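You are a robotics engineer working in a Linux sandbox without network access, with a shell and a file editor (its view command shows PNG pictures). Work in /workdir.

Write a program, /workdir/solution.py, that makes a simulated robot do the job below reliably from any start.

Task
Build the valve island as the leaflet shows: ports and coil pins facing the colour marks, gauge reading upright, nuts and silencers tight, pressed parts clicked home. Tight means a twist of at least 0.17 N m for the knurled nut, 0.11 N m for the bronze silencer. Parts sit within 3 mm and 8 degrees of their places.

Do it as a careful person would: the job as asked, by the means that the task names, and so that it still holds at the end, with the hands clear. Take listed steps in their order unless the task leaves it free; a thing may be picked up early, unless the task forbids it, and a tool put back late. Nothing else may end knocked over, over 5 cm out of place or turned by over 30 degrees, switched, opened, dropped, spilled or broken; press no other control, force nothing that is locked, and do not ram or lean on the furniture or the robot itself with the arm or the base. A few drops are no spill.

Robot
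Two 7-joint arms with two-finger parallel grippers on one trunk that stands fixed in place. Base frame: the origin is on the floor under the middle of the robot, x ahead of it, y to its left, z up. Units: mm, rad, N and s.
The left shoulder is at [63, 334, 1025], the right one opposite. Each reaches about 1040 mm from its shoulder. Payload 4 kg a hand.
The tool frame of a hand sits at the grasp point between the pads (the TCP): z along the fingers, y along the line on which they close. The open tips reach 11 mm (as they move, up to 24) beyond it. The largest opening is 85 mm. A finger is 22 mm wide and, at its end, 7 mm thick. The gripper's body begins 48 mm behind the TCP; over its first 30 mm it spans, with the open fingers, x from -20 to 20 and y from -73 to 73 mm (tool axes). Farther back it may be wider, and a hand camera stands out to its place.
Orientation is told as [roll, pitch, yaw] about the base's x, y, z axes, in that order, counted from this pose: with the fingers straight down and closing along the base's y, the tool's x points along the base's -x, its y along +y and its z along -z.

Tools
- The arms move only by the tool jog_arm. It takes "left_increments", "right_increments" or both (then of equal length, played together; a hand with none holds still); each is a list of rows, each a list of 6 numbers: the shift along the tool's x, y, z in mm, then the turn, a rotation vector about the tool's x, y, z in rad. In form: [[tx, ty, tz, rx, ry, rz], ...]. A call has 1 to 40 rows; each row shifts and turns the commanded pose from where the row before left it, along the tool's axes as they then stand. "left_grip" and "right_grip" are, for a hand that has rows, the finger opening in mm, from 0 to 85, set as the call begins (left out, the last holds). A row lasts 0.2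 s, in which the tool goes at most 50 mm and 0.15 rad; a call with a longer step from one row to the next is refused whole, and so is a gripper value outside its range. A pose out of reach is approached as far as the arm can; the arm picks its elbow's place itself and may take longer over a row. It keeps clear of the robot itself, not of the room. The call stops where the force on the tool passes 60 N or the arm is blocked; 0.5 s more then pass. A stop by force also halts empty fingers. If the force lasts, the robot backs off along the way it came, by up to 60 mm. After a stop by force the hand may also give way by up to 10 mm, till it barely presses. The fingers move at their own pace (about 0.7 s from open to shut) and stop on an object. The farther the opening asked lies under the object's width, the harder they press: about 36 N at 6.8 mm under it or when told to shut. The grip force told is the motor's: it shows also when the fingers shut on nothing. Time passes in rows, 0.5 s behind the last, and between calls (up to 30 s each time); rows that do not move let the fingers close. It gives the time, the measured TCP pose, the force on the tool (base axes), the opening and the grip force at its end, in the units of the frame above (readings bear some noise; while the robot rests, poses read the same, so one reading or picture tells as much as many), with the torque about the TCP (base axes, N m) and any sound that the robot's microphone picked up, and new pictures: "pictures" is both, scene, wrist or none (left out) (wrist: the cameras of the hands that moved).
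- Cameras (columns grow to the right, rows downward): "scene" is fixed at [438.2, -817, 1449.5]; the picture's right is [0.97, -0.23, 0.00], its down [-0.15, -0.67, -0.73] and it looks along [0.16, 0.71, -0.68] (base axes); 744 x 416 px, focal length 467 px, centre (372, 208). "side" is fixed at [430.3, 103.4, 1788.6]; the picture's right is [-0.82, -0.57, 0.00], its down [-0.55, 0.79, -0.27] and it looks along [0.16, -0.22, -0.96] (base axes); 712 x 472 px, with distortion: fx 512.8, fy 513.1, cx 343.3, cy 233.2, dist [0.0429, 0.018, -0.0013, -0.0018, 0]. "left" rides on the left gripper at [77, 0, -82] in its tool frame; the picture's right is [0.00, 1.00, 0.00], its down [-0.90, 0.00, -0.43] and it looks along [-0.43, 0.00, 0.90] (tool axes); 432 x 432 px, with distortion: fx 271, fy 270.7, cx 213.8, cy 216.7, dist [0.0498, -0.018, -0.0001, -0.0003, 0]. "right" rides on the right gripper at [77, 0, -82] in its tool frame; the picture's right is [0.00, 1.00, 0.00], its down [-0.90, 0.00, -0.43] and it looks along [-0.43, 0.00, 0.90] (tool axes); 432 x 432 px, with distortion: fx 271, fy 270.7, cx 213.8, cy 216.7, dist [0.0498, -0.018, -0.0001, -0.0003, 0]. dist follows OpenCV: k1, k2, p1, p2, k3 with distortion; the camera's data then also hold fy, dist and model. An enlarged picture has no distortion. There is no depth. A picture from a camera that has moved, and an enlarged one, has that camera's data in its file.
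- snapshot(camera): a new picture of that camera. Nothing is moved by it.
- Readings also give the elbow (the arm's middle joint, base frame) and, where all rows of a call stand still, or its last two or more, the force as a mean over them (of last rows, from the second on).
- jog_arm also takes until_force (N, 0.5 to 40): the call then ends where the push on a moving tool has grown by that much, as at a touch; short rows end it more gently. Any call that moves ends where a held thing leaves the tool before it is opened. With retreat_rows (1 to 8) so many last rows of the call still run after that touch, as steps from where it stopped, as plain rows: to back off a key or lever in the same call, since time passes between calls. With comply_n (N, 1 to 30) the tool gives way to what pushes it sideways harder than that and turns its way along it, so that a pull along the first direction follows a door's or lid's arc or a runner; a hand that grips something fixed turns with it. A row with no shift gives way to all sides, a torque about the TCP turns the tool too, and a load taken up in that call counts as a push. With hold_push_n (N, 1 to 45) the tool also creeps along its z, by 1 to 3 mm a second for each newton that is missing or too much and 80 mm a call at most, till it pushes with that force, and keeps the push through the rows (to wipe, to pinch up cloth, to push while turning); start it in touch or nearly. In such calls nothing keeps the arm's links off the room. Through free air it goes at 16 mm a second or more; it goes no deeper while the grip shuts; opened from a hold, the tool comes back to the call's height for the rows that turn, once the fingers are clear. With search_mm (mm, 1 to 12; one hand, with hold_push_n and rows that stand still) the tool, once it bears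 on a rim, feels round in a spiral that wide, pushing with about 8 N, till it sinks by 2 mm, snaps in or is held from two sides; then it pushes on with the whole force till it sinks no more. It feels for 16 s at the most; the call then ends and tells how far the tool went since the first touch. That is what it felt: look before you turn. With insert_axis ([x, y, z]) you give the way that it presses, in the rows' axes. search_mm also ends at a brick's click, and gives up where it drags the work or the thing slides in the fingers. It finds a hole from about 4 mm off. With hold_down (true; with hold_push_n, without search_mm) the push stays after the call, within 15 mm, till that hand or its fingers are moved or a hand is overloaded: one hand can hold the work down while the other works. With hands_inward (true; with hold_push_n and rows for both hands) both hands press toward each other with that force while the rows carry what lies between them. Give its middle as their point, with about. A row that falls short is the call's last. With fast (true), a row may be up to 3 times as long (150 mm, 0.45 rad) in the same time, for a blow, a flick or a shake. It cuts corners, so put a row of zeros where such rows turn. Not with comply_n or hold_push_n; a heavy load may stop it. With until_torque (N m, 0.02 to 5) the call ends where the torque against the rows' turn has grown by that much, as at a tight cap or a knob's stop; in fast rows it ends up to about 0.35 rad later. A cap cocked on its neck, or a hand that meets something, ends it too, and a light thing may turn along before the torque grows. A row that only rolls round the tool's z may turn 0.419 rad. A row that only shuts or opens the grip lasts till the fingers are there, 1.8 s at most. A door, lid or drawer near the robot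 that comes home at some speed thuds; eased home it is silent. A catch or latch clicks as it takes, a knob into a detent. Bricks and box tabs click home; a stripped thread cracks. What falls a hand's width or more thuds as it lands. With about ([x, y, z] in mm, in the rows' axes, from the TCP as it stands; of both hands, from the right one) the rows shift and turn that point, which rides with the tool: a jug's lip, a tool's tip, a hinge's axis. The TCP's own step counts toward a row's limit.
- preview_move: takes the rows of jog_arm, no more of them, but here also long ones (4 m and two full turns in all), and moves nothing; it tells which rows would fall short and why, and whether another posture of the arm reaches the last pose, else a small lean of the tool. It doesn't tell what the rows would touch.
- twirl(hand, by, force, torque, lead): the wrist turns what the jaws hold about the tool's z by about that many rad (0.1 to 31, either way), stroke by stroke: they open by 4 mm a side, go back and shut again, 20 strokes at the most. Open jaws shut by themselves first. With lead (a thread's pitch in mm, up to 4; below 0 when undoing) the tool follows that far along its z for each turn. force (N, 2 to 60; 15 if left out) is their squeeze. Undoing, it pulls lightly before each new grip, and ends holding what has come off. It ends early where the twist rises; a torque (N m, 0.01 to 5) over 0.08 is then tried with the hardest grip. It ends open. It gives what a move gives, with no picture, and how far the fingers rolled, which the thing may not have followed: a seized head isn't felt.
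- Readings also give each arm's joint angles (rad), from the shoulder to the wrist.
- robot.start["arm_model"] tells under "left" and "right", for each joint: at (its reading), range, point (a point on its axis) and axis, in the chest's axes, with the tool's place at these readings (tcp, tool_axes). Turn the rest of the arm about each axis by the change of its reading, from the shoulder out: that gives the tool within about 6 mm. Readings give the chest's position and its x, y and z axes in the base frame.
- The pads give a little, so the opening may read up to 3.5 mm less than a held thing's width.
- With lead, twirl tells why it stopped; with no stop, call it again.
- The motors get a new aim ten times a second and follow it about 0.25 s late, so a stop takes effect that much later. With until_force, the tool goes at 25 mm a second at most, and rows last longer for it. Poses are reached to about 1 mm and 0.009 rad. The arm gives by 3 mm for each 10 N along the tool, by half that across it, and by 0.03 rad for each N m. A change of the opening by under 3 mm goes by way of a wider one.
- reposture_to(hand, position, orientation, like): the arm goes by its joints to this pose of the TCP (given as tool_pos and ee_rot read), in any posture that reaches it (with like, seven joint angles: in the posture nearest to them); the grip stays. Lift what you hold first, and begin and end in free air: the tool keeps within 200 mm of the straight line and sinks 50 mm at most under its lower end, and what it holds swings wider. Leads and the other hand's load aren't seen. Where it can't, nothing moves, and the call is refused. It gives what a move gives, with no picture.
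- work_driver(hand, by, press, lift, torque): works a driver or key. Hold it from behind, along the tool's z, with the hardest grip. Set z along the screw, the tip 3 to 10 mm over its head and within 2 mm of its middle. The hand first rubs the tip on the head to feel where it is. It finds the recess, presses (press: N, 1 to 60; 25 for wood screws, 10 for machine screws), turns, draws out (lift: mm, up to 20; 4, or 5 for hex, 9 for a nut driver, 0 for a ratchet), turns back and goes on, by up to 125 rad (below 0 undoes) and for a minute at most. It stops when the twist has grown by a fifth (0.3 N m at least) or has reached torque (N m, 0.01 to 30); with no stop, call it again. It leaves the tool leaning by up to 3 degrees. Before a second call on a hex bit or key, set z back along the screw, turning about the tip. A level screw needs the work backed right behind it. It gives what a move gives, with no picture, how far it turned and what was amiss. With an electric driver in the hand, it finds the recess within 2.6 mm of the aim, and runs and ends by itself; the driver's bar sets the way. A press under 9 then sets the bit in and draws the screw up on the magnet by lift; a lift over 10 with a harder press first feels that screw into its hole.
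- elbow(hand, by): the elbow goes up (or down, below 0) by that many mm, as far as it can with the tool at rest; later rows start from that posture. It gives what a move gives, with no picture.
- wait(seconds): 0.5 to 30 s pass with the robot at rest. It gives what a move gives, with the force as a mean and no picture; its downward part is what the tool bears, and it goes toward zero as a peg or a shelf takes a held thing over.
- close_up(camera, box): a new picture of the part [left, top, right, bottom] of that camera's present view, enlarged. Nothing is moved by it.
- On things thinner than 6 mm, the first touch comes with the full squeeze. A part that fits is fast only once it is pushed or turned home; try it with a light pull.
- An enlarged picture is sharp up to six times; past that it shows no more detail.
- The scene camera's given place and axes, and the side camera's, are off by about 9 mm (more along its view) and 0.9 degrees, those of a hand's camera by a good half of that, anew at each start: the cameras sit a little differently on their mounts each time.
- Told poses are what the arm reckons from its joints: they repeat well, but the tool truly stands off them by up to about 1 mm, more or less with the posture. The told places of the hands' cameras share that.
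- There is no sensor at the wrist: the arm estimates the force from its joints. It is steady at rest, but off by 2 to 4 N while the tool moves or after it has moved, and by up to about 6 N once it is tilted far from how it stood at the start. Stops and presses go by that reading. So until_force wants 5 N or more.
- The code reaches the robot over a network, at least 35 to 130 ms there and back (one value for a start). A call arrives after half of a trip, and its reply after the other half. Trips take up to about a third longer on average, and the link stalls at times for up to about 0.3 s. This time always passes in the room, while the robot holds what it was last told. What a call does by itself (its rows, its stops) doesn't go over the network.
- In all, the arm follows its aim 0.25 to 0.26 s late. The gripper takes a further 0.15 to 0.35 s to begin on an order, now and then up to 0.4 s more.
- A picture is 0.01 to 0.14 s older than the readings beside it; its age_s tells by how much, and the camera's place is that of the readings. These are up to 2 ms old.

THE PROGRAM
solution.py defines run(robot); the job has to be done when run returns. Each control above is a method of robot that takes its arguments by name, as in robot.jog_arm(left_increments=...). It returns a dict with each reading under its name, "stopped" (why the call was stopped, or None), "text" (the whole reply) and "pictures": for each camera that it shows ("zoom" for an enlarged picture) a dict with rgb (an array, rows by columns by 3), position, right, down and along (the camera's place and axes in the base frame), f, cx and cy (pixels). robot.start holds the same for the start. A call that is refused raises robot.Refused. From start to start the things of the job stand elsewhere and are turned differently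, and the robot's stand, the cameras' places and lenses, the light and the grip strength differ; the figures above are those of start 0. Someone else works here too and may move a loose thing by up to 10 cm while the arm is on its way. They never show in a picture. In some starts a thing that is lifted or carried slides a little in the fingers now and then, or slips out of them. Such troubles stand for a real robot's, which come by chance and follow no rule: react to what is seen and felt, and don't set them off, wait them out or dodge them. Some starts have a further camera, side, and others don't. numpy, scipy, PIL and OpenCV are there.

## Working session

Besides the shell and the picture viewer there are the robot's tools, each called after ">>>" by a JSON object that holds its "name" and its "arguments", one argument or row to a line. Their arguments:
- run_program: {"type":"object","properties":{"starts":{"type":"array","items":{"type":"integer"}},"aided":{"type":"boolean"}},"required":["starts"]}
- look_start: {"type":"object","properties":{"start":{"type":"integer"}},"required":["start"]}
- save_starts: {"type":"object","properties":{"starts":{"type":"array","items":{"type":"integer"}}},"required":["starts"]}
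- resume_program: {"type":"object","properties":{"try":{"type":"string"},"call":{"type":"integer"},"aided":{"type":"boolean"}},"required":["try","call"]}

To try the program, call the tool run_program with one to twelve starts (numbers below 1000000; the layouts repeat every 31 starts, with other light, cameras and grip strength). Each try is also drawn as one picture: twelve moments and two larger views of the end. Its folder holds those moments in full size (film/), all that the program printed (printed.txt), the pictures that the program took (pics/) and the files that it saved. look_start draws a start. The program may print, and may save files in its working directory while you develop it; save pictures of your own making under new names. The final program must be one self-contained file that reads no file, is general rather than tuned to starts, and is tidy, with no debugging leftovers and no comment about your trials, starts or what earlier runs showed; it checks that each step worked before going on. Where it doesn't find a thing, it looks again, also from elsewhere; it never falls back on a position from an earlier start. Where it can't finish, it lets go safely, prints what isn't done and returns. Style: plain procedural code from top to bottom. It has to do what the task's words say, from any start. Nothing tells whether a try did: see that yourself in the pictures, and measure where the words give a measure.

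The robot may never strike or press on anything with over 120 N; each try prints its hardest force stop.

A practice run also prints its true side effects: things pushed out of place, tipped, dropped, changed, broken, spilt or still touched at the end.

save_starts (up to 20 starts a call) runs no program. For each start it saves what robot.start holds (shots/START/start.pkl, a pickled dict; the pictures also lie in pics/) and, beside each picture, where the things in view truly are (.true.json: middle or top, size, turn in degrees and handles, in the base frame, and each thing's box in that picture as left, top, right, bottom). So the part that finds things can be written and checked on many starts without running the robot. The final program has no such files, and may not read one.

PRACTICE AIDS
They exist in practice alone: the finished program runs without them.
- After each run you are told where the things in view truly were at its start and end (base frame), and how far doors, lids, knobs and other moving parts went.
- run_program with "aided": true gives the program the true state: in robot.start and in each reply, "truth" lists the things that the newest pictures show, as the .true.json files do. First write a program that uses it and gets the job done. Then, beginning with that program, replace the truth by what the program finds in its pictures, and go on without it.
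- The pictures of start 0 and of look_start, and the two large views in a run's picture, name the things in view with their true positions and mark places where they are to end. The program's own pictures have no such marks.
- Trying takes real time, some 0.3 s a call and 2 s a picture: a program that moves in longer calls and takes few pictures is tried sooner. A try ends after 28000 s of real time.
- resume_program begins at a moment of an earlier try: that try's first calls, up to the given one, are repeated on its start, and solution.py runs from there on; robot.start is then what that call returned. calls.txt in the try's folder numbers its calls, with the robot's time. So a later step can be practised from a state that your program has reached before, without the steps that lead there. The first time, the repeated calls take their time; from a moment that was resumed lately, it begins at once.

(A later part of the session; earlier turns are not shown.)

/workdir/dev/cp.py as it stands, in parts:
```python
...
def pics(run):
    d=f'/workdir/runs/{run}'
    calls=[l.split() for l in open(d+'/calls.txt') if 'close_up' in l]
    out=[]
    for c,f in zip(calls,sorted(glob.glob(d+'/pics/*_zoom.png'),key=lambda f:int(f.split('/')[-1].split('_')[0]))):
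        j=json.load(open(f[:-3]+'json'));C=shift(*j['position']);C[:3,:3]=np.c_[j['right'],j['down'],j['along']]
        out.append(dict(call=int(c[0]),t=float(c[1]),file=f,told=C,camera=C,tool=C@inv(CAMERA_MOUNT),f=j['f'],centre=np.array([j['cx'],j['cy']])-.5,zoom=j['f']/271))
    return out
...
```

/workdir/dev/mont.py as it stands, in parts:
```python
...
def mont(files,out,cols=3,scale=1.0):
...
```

View /workdir/runs/064_start1240/film.png

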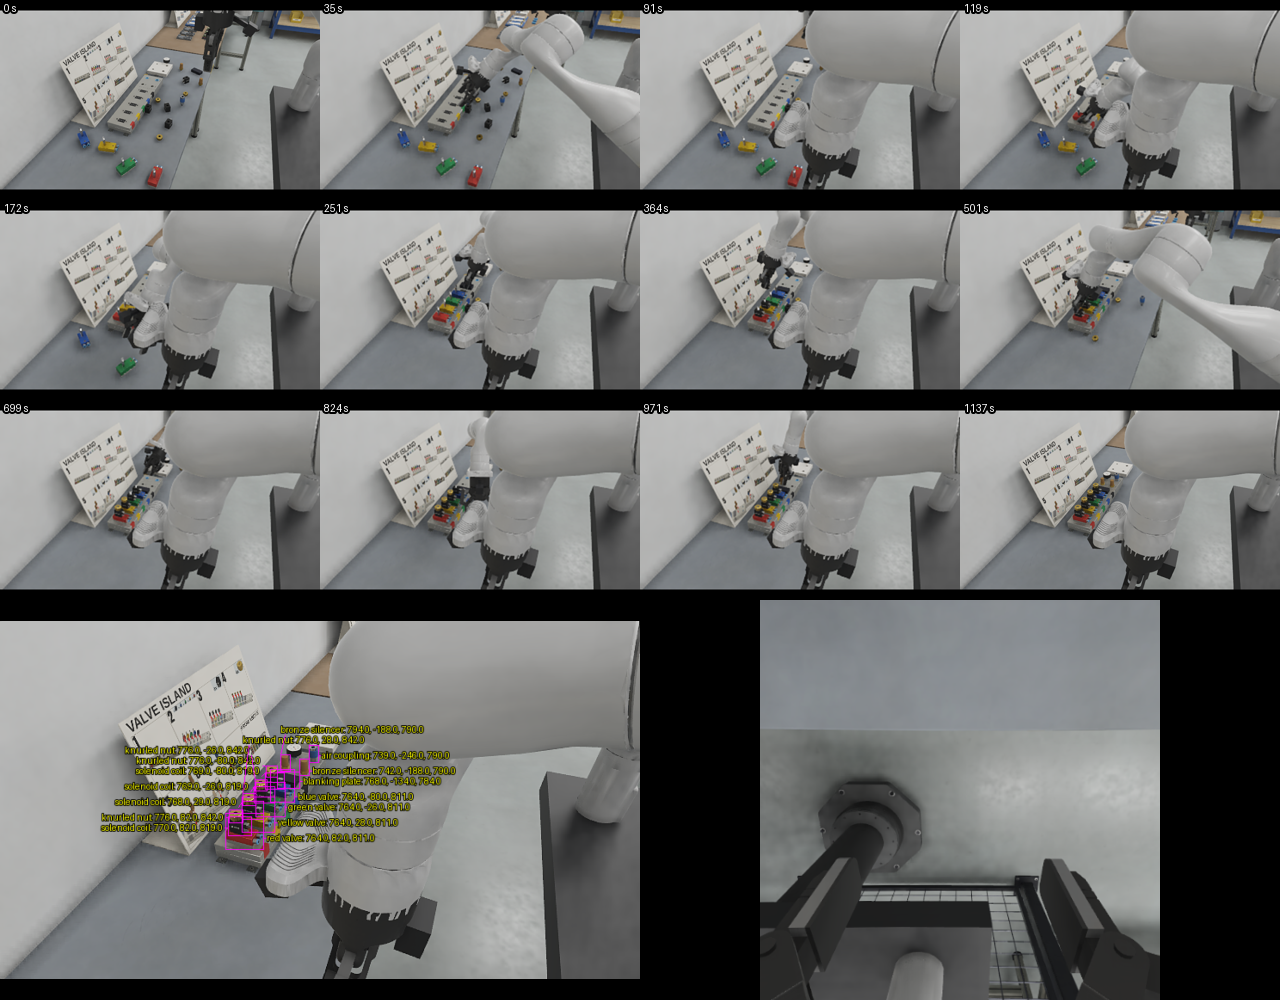

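View /workdir/pics/fin0.png

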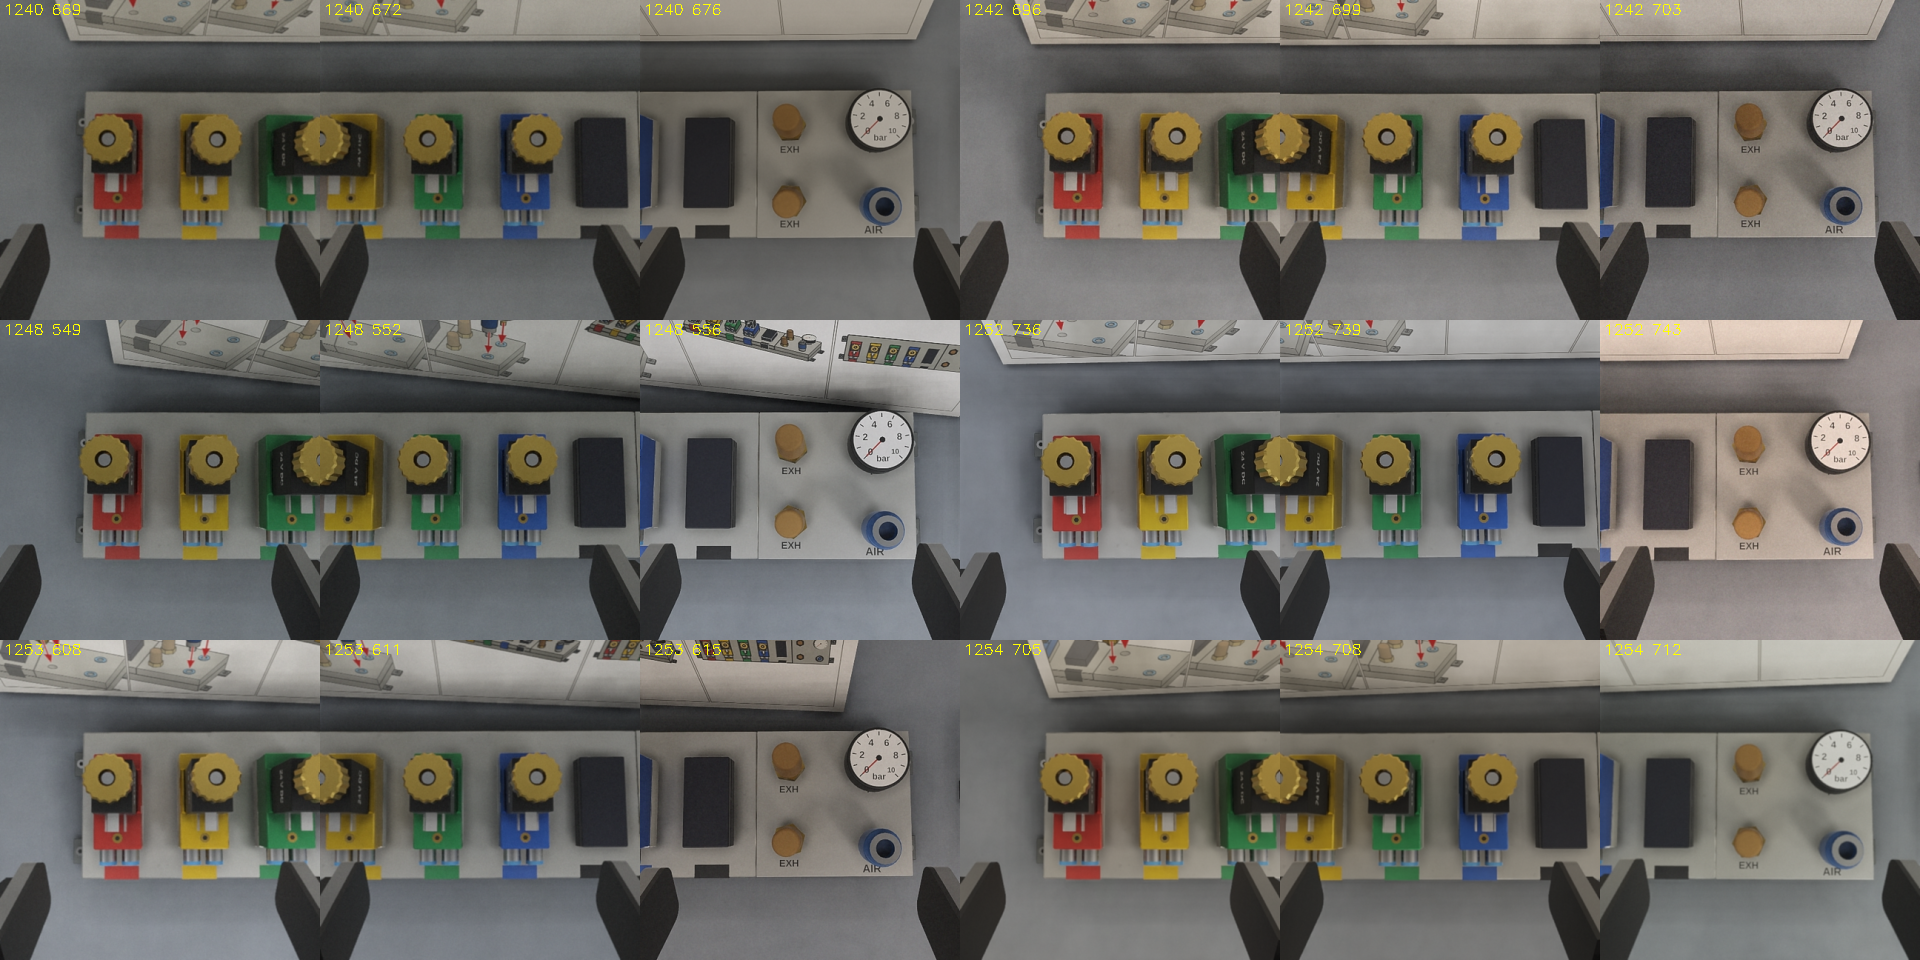

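View /workdir/pics/fin1.png

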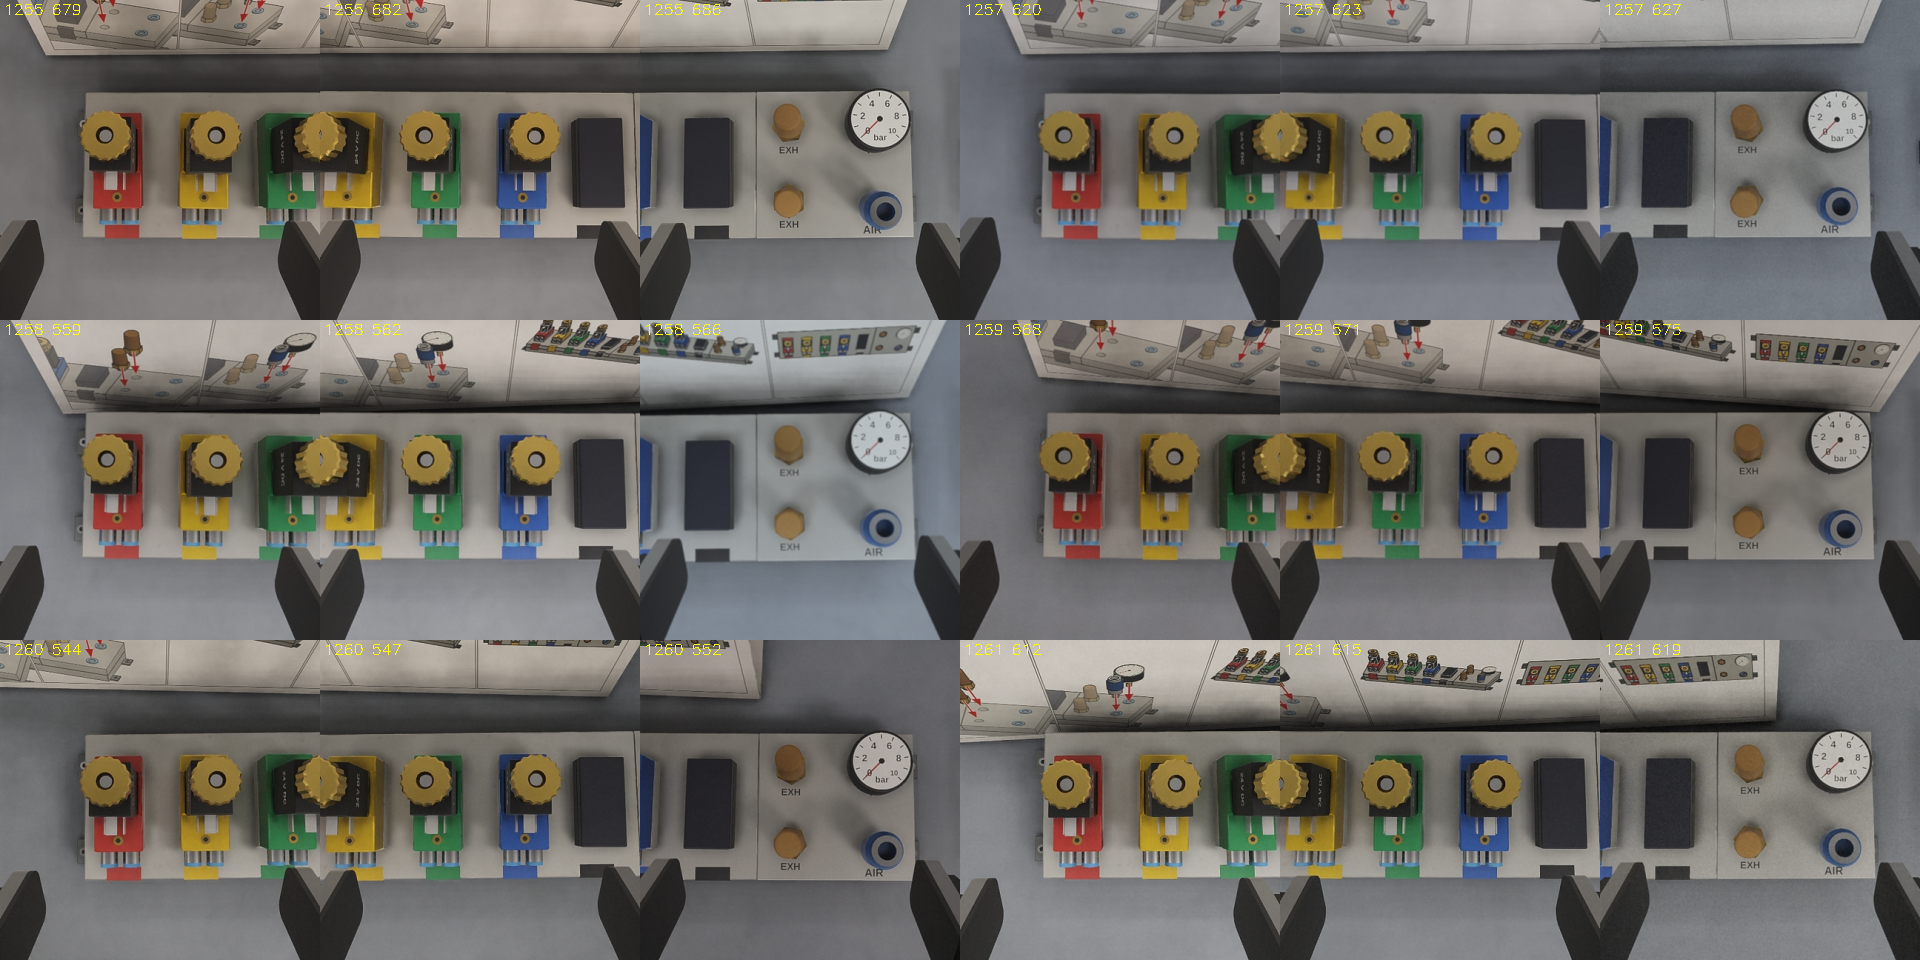

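```bash
cd /workdir && cat > dev/gang.py <<'EOF'
import sys;sys.path.insert(0,'/workdir/dev')
from cp import *
runs=sorted(d.split('/')[-1] for d in glob.glob(f'/workdir/runs/{sys.argv[1]}_start*'))
for r in runs:
    P=pics(r);p=P[-1]
    im=cv2.imread(p['file'])[...,::-1].astype(float);n=im.shape[0]
    x0,y0=int(n*.62),int(n*.25);sub=im[y0:int(n*.5),x0:int(n*.88)]
    g=cv2.GaussianBlur(sub.mean(2),(0,0),1)
    c=cv2.HoughCircles(g.astype(np.uint8),cv2.HOUGH_GRADIENT,1,n,param1=80,param2=10,minRadius=int(n*.08),maxRadius=int(n*.095))[0,0]
    yy,xx=np.mgrid[:g.shape[0],:g.shape[1]];rr=np.hypot(xx-c[0],yy-c[1])
    w=np.median(sub[rr<c[2]*.8],0);s=cv2.GaussianBlur(sub/w,(0,0),1)
    red=(s[...,0]-(s[...,1]+s[...,2])/2)*(rr<c[2]*.85)
    m=red>.5*red.max();pts=np.c_[xx[m],yy[m]].astype(float);d=np.linalg.svd(pts-pts.mean(0))[2][0]
    if d@(pts.mean(0)-c[:2])<0:d=-d
    v=p['told'][:3,0]*d[0]+p['told'][:3,1]*d[1]
    print(r,len(P),'needle heading in base frame',round(np.degrees(np.arctan2(v[1],v[0])),1),'(upright = 135)')
EOF
python3 dev/gang.py 064; python3 dev/cp.py 064_start1252 0 9999 110 >/dev/null; cp pics/m.png pics/a.png;  python3 dev/cp.py 064_start1242 0 9999 110 >/dev/null; cp pics/m.png pics/b.png
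```

```text
064_start1240 118 needle heading in base frame 135.0 (upright = 135)
064_start1242 125 needle heading in base frame 136.0 (upright = 135)
064_start1248 116 needle heading in base frame 136.2 (upright = 135)
064_start1252 121 needle heading in base frame 133.9 (upright = 135)
064_start1253 121 needle heading in base frame 134.0 (upright = 135)
064_start1254 148 needle heading in base frame 133.3 (upright = 135)
064_start1255 135 needle heading in base frame 134.7 (upright = 135)
064_start1257 117 needle heading in base frame 136.6 (upright = 135)
064_start1258 113 needle heading in base frame 133.8 (upright = 135)
064_start1259 117 needle heading in base frame 134.9 (upright = 135)
064_start1260 109 needle heading in base frame 133.7 (upright = 135)
064_start1261 113 needle heading in base frame 133.0 (upright = 135)
```

View /workdir/pics/a.png

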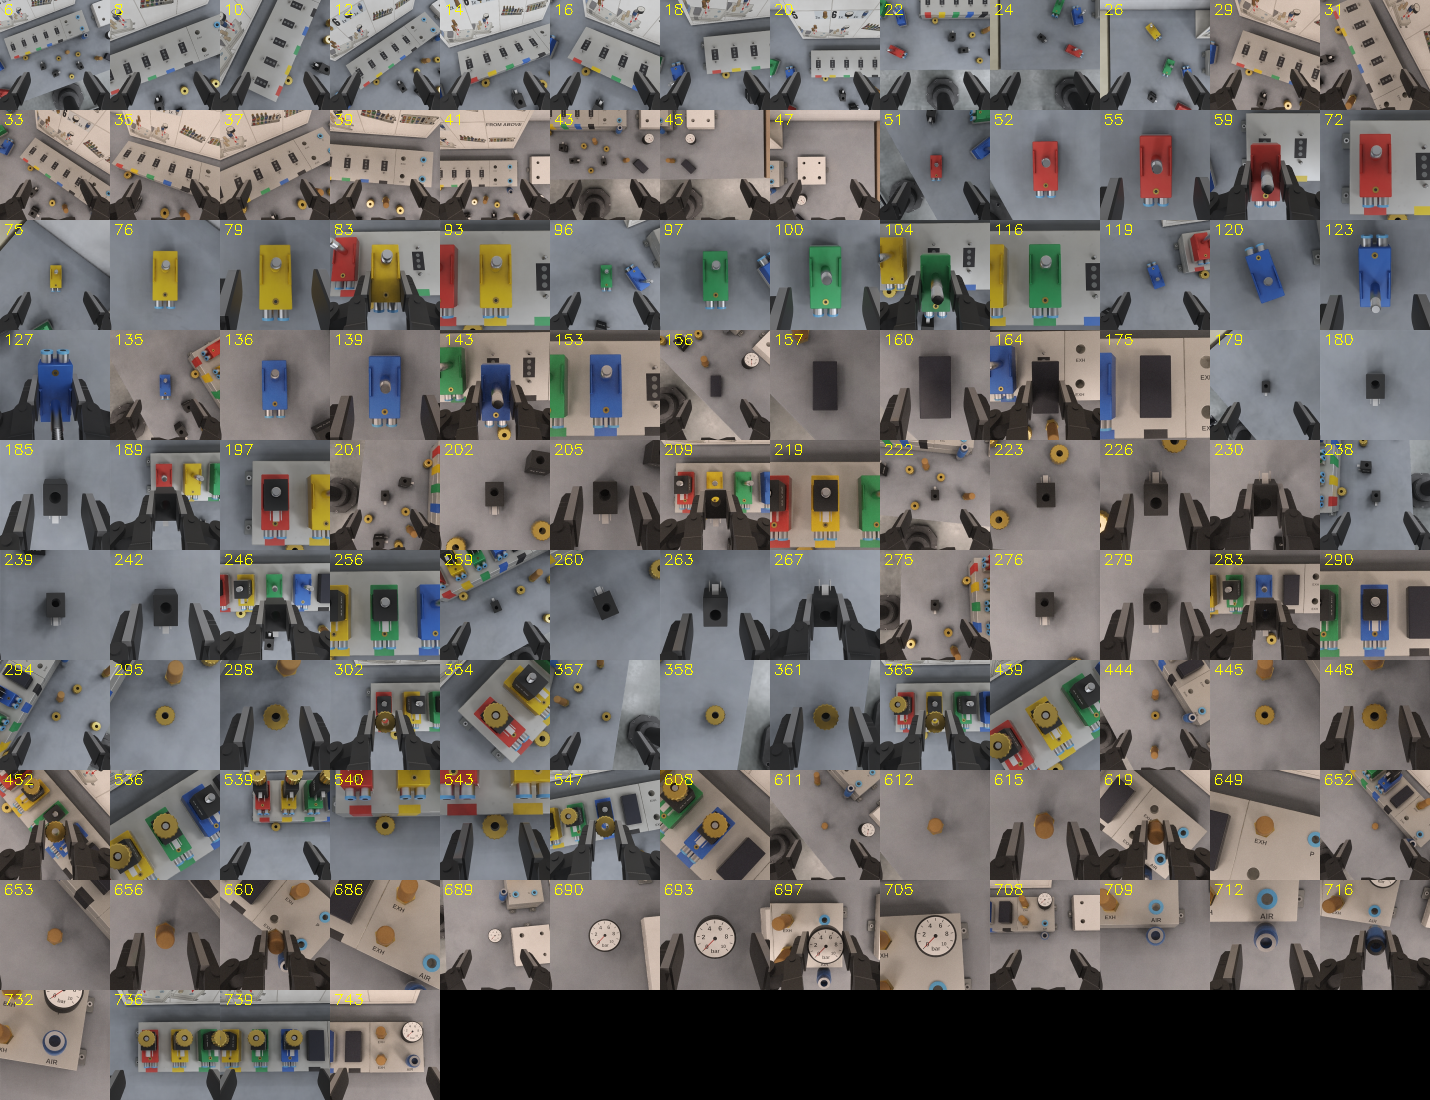

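View /workdir/pics/b.png

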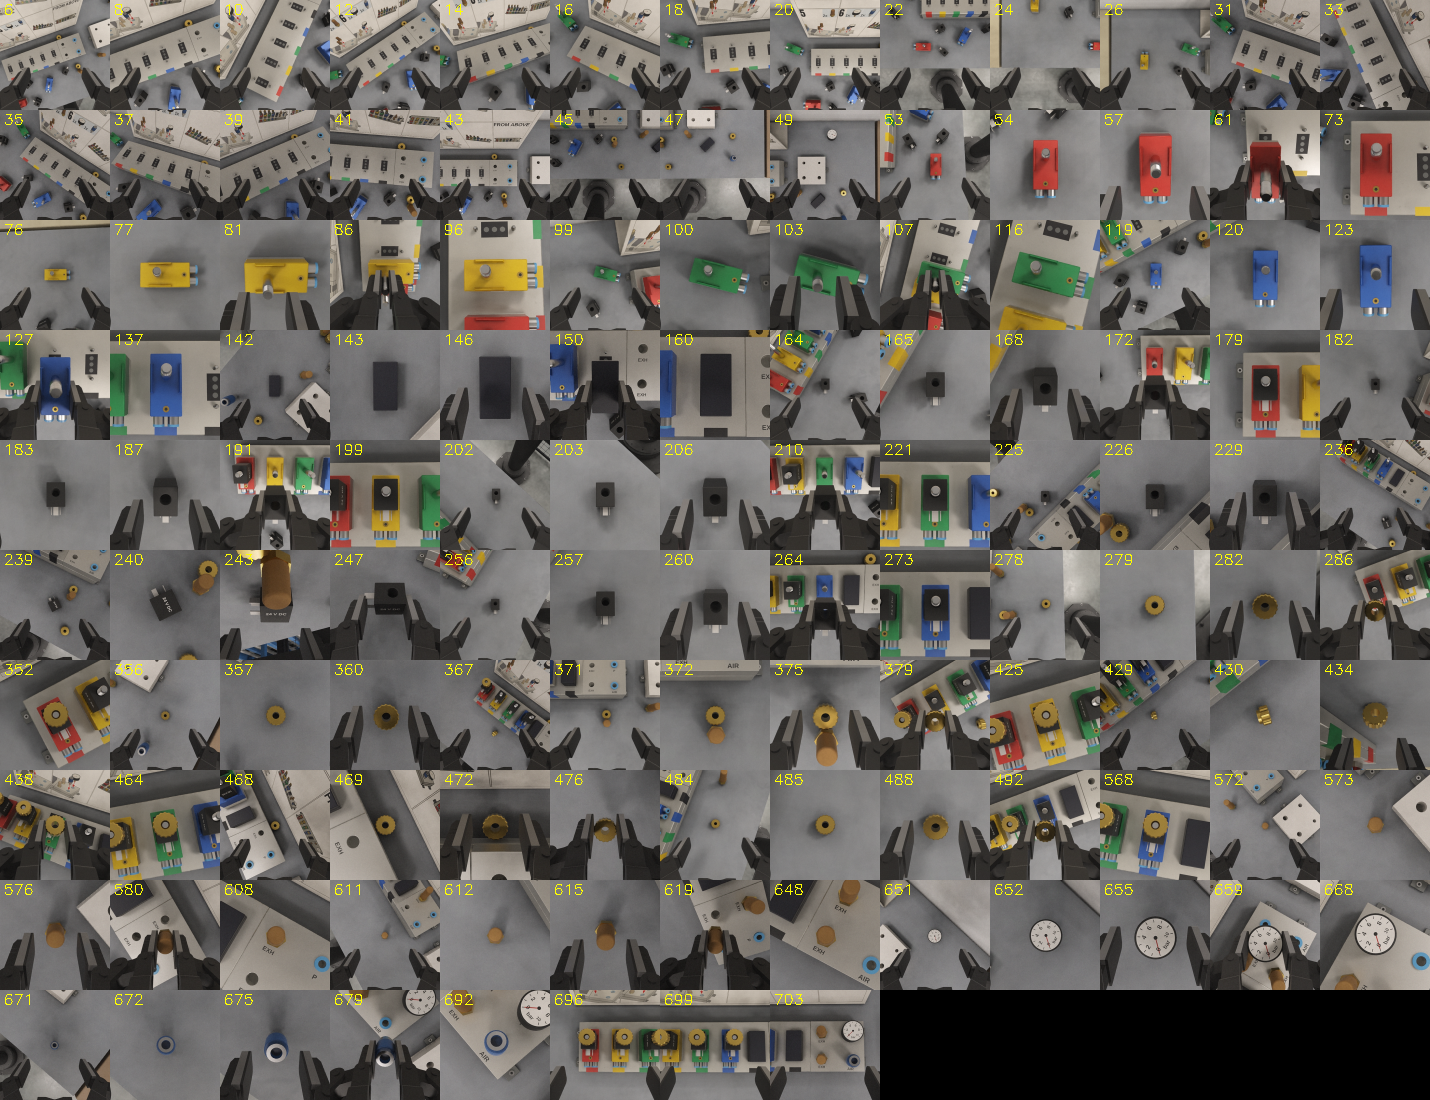

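```bash
cd /workdir && cat > dev/zs.py <<'EOF'
import sys;sys.path.insert(0,'/workdir/dev')
from cp import *
runs=sorted(d.split('/')[-1] for d in glob.glob(f'/workdir/runs/{sys.argv[1]}_start*'))
for r in runs:
    P=pics(r)[20:-3];groups=[]
    for p in P:
        if p['zoom']<1.05 and (not groups or groups[-1][-1]['zoom']>=1.05) or not groups: groups.append([])
        groups[-1].append(p)
    odd=[(g[0]['call'],g[-1]['call'],''.join('w' if p['zoom']<1.05 else 'z' for p in g)) for g in groups]
    print(r[9:],len(groups),[o for o in odd if o[2]!='wzzzz'])
EOF
python3 dev/zs.py 064
```

```text
1240 20 [(47, 69, 'wwzzzz'), (218, 227, 'wzzz'), (254, 258, 'wzz'), (487, 488, 'wz')]
1242 21 [(49, 73, 'wwzzzz'), (225, 229, 'wzz'), (236, 247, 'wwzzz'), (356, 360, 'wzz'), (367, 425, 'wwzzzz'), (468, 476, 'wzzz')]
1248 20 [(47, 69, 'wwzzzz'), (324, 328, 'wzz'), (372, 373, 'wz'), (457, 458, 'wz')]
1252 20 [(47, 72, 'wwzzzz'), (119, 127, 'wzzz'), (222, 230, 'wzzz'), (259, 267, 'wzzz')]
1253 20 [(47, 59, 'wwzzz'), (90, 98, 'wzzz'), (254, 262, 'wzzz')]
1254 28 [(47, 69, 'wwzzzz'), (93, 101, 'wzzz'), (217, 221, 'wzz'), (228, 229, 'wz'), (252, 256, 'wzz'), (264, 283, 'wwzzzz'), (556, 560, 'wzz'), (567, 574, 'wwzz'), (583, 594, 'wwzzz'), (601, 605, 'wzz'), (612, 625, 'wwzzz'), (633, 641, 'wzzz'), (668, 669, 'wz')]
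1255 24 [(49, 71, 'wwzzzz'), (117, 127, 'wzzz'), (134, 135, 'wz'), (161, 165, 'wzz'), (172, 193, 'wwzzzz'), (197, 201, 'wzz'), (208, 215, 'wwzz'), (222, 240, 'wwzzzz'), (244, 248, 'wzz'), (255, 273, 'wwzzzz'), (299, 307, 'wzzz')]
1257 19 [(48, 74, 'wwzzzz'), (188, 192, 'wzz'), (199, 219, 'wwzzzz'), (243, 252, 'wzzz')]
1258 18 [(47, 68, 'wwzzzz'), (111, 115, 'wzz'), (122, 143, 'wwzzzz')]
1259 19 [(47, 69, 'wwzzzz'), (216, 226, 'wzzz'), (503, 511, 'wzzz')]
1260 17 [(48, 70, 'wwzzzz')]
1261 18 [(49, 57, 'wwzz'), (64, 84, 'wwzzzz')]
```

```bash
cd /workdir && cat > dev/seg.py <<'EOF'
import sys;sys.path.insert(0,'/workdir/dev')
from cp import *
n=115;ims=[]
for a in sys.argv[3:]:
    s,lo,hi=a.split(':')
    for p in pics(f'{sys.argv[1]}_start{s}'):
        if int(lo)<=p['call']<=int(hi):
            im=cv2.resize(cv2.imread(p['file'])[...,::-1],(n,n),interpolation=cv2.INTER_AREA);cv2.putText(im,f"{s} {p['call']}",(3,14),0,.45,(255,255,0));ims.append(im)
    while len(ims)%13: ims.append(ims[0]*0)
mont(ims,f'/workdir/pics/{sys.argv[2]}.png',13)
EOF
python3 dev/seg.py 064 a 1240:254:300 1248:324:380 1257:188:222 1258:111:146 1261:53:88 1255:117:275; python3 dev/seg.py 064 b 1254:217:285 1254:556:704
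```

```text
(no output)
```

View /workdir/pics/a.png

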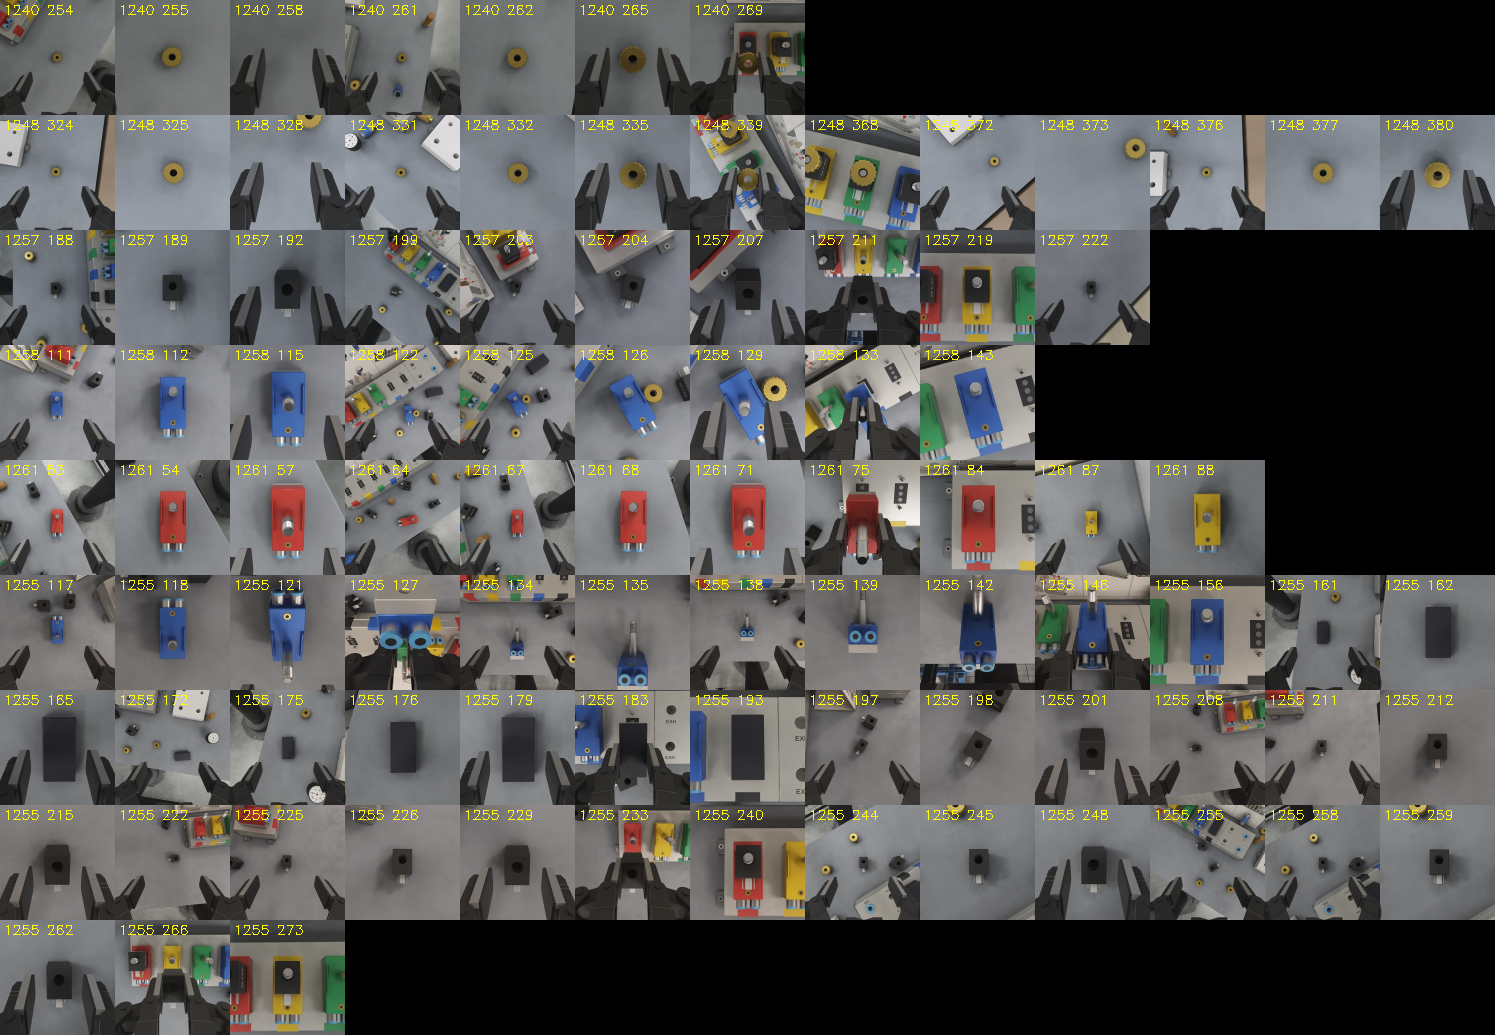

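View /workdir/pics/b.png

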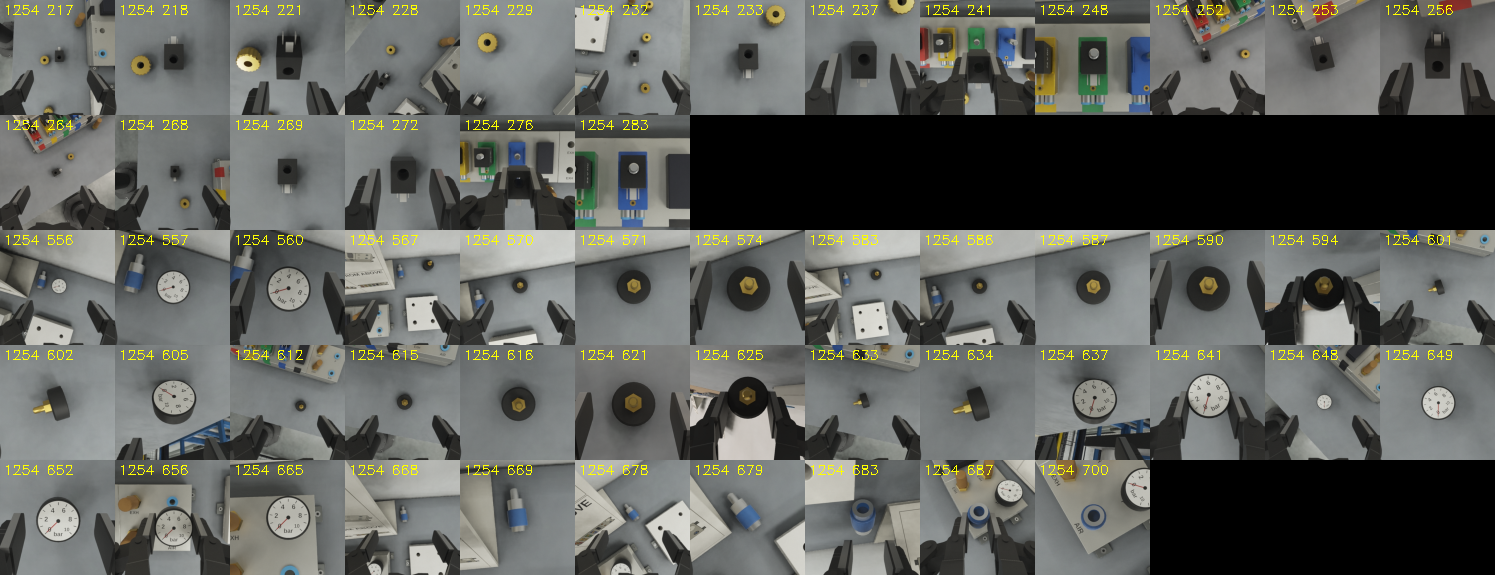

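```bash
cd /workdir; diff solution_059.py solution.py; cmp solution.py solution_064.py; sed -n 1,30p solution.py; sed -n 2195,2244p solution.py
```

```text
282,287c282,288
<     sounds = "".join(line for line in reply["text"].splitlines() if line.startswith("heard"))
<     if "snap" in sounds:
<         world["clicked"] = True
<         world.pop("sprung", None)
<     if "pop" in sounds:
<         world["sprung"] = (working_hand(), apply(tool_pose(working_hand()), [0, 0, 20]))
---
>     for sound in ",".join(line for line in reply["text"].splitlines() if line.startswith("heard")).split(","):
>         if "snap" in sound:
>             world["clicked"] = True
>             world.pop("sprung", None)
>         elif "pop" in sound:
>             world["clicked"] = False
>             world["sprung"] = (working_hand(), apply(tool_pose(working_hand()), [0, 0, 20]))
1088a1090,1095
> def backed_off(pose, points):
>     """The pose, or the nearest in front of it from which the points need not rise over the wall or the leaflet."""
>     poses = np.array([shift(-back, side * back) @ pose for back in range(0, 31, 3) for side in (0, -1, 1)])
>     return poses[np.maximum(depth_in_terrain(poses, points, 4), 100).argmin()]
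> 
> 
1093a1101
>     first, last = backed_off(start, points), backed_off(end, points)
1095c1103
<     for stops in ([start, end], [start, *(shift(min(front - pose[0, 3], 0)) @ pose for pose in (start, end)), end]):
---
>     for stops in ([first, last], [first, *(shift(min(front - pose[0, 3], 0)) @ pose for pose in (first, last)), last]):
1098c1106
<                             + 60 * norm(path[:, :3, :3] - pose[:3, :3], axis=(1, 2)) for pose in (start, end)))
---
>                             + 60 * norm(path[:, :3, :3] - pose[:3, :3], axis=(1, 2)) for pose in (first, last)))
1881c1889
<     """Presses down step by step till a click is heard, the push is hard or the tool is down at a height."""
---
>     """Presses down step by step till a click has been heard, the push is hard or the tool is down at a height."""
1882a1891
>         jog(hand, rows_through(hand, [raised(hand, -5)], 2.5) + still(1))
1885d1893
<         jog(hand, rows_through(hand, [raised(hand, -5)], 2.5) + still(1))
"""Builds the valve island: valves and plate, coils, nuts, silencers, then gauge and coupling.

Lengths are in mm. A pose is a 4 x 4 matrix, in the base frame unless said otherwise.
"""
from functools import lru_cache

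import cv2
import numpy as np
from numpy.linalg import inv, norm
from scipy.optimize import least_squares
from scipy.spatial.transform import Rotation

HANDS = ("left", "right")
SIDE = {"left": 1, "right": -1}

# All that is known of the robot and the bench; filled in as the job goes on.
world = {}


# ---------------------------------------------------------------- geometry

def shift(x=0.0, y=0.0, z=0.0):
    pose = np.eye(4)
    pose[:3, 3] = x, y, z
    return pose


def turn(axis, degrees):
    """A turn about the x, y or z axis."""
    i, j = {"x": (1, 2), "y": (2, 0), "z": (0, 1)}[axis]
        if not leg["last"]:
            put_down(leg["end"], leg["release"])
        elif fit_load(place, leg["release"]):
            return
        if world["load"]:
            clear_hand()
    raise RuntimeError(f"the {kind} could not be fitted")


def inspect():
    """Looks the finished island over once more, and notes the parts that are not at their places."""
    for hand, y in (("left", 81), ("left", -27), ("right", -170)):
        manifold = world["manifold"][hand]
        picture = look_at(hand, apply(manifold, [0, y, 30]), 0, 200, 100)
        for part in world["parts"]:
            if part["fitted"] and abs(part["place"][1] - y) < 65:
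                if not sits_right(picture, part["kind"], manifold @ shift(*part["place"]), part)[1]:
                    world["faults"].append(f"a {part['kind']} was not seen to sit right")


def withdraw():
    """Stands on the bench whatever is still held, and takes both hands clear."""
    for action in [clear_hand] * bool(world["load"]) + [lambda: park("left"), lambda: park("right")]:
        try:
            action()
        except Exception as trouble:
            print(f"While withdrawing: {trouble}.")


def run(robot):
    world.clear()
    world.update({"robot": robot, "reading": robot.start, "lens": robot.start["pictures"],
                  "arms": robot.start["arm_model"], "mount error": {hand: np.eye(4) for hand in HANDS},
                  "manifold": {}, "parts": [], "load": None, "searches": 0, "clicked": False, "faults": []})
    steps = list(STEPS)
    try:
        get_bearings()
        bring_forward()
        while steps:
            do_step(*steps[0])
            steps.pop(0)
            if "sprung" in world:
                press_back()
        inspect()
    except Exception as trouble:
        world["faults"].append(str(trouble))
    if steps:
        world["faults"].append("still to be fitted: " + ", ".join(kind for kind, _ in steps))
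    withdraw()
    print("Not done: " + "; ".join(world["faults"]) + "." if world["faults"] else "The valve island is built.")
```

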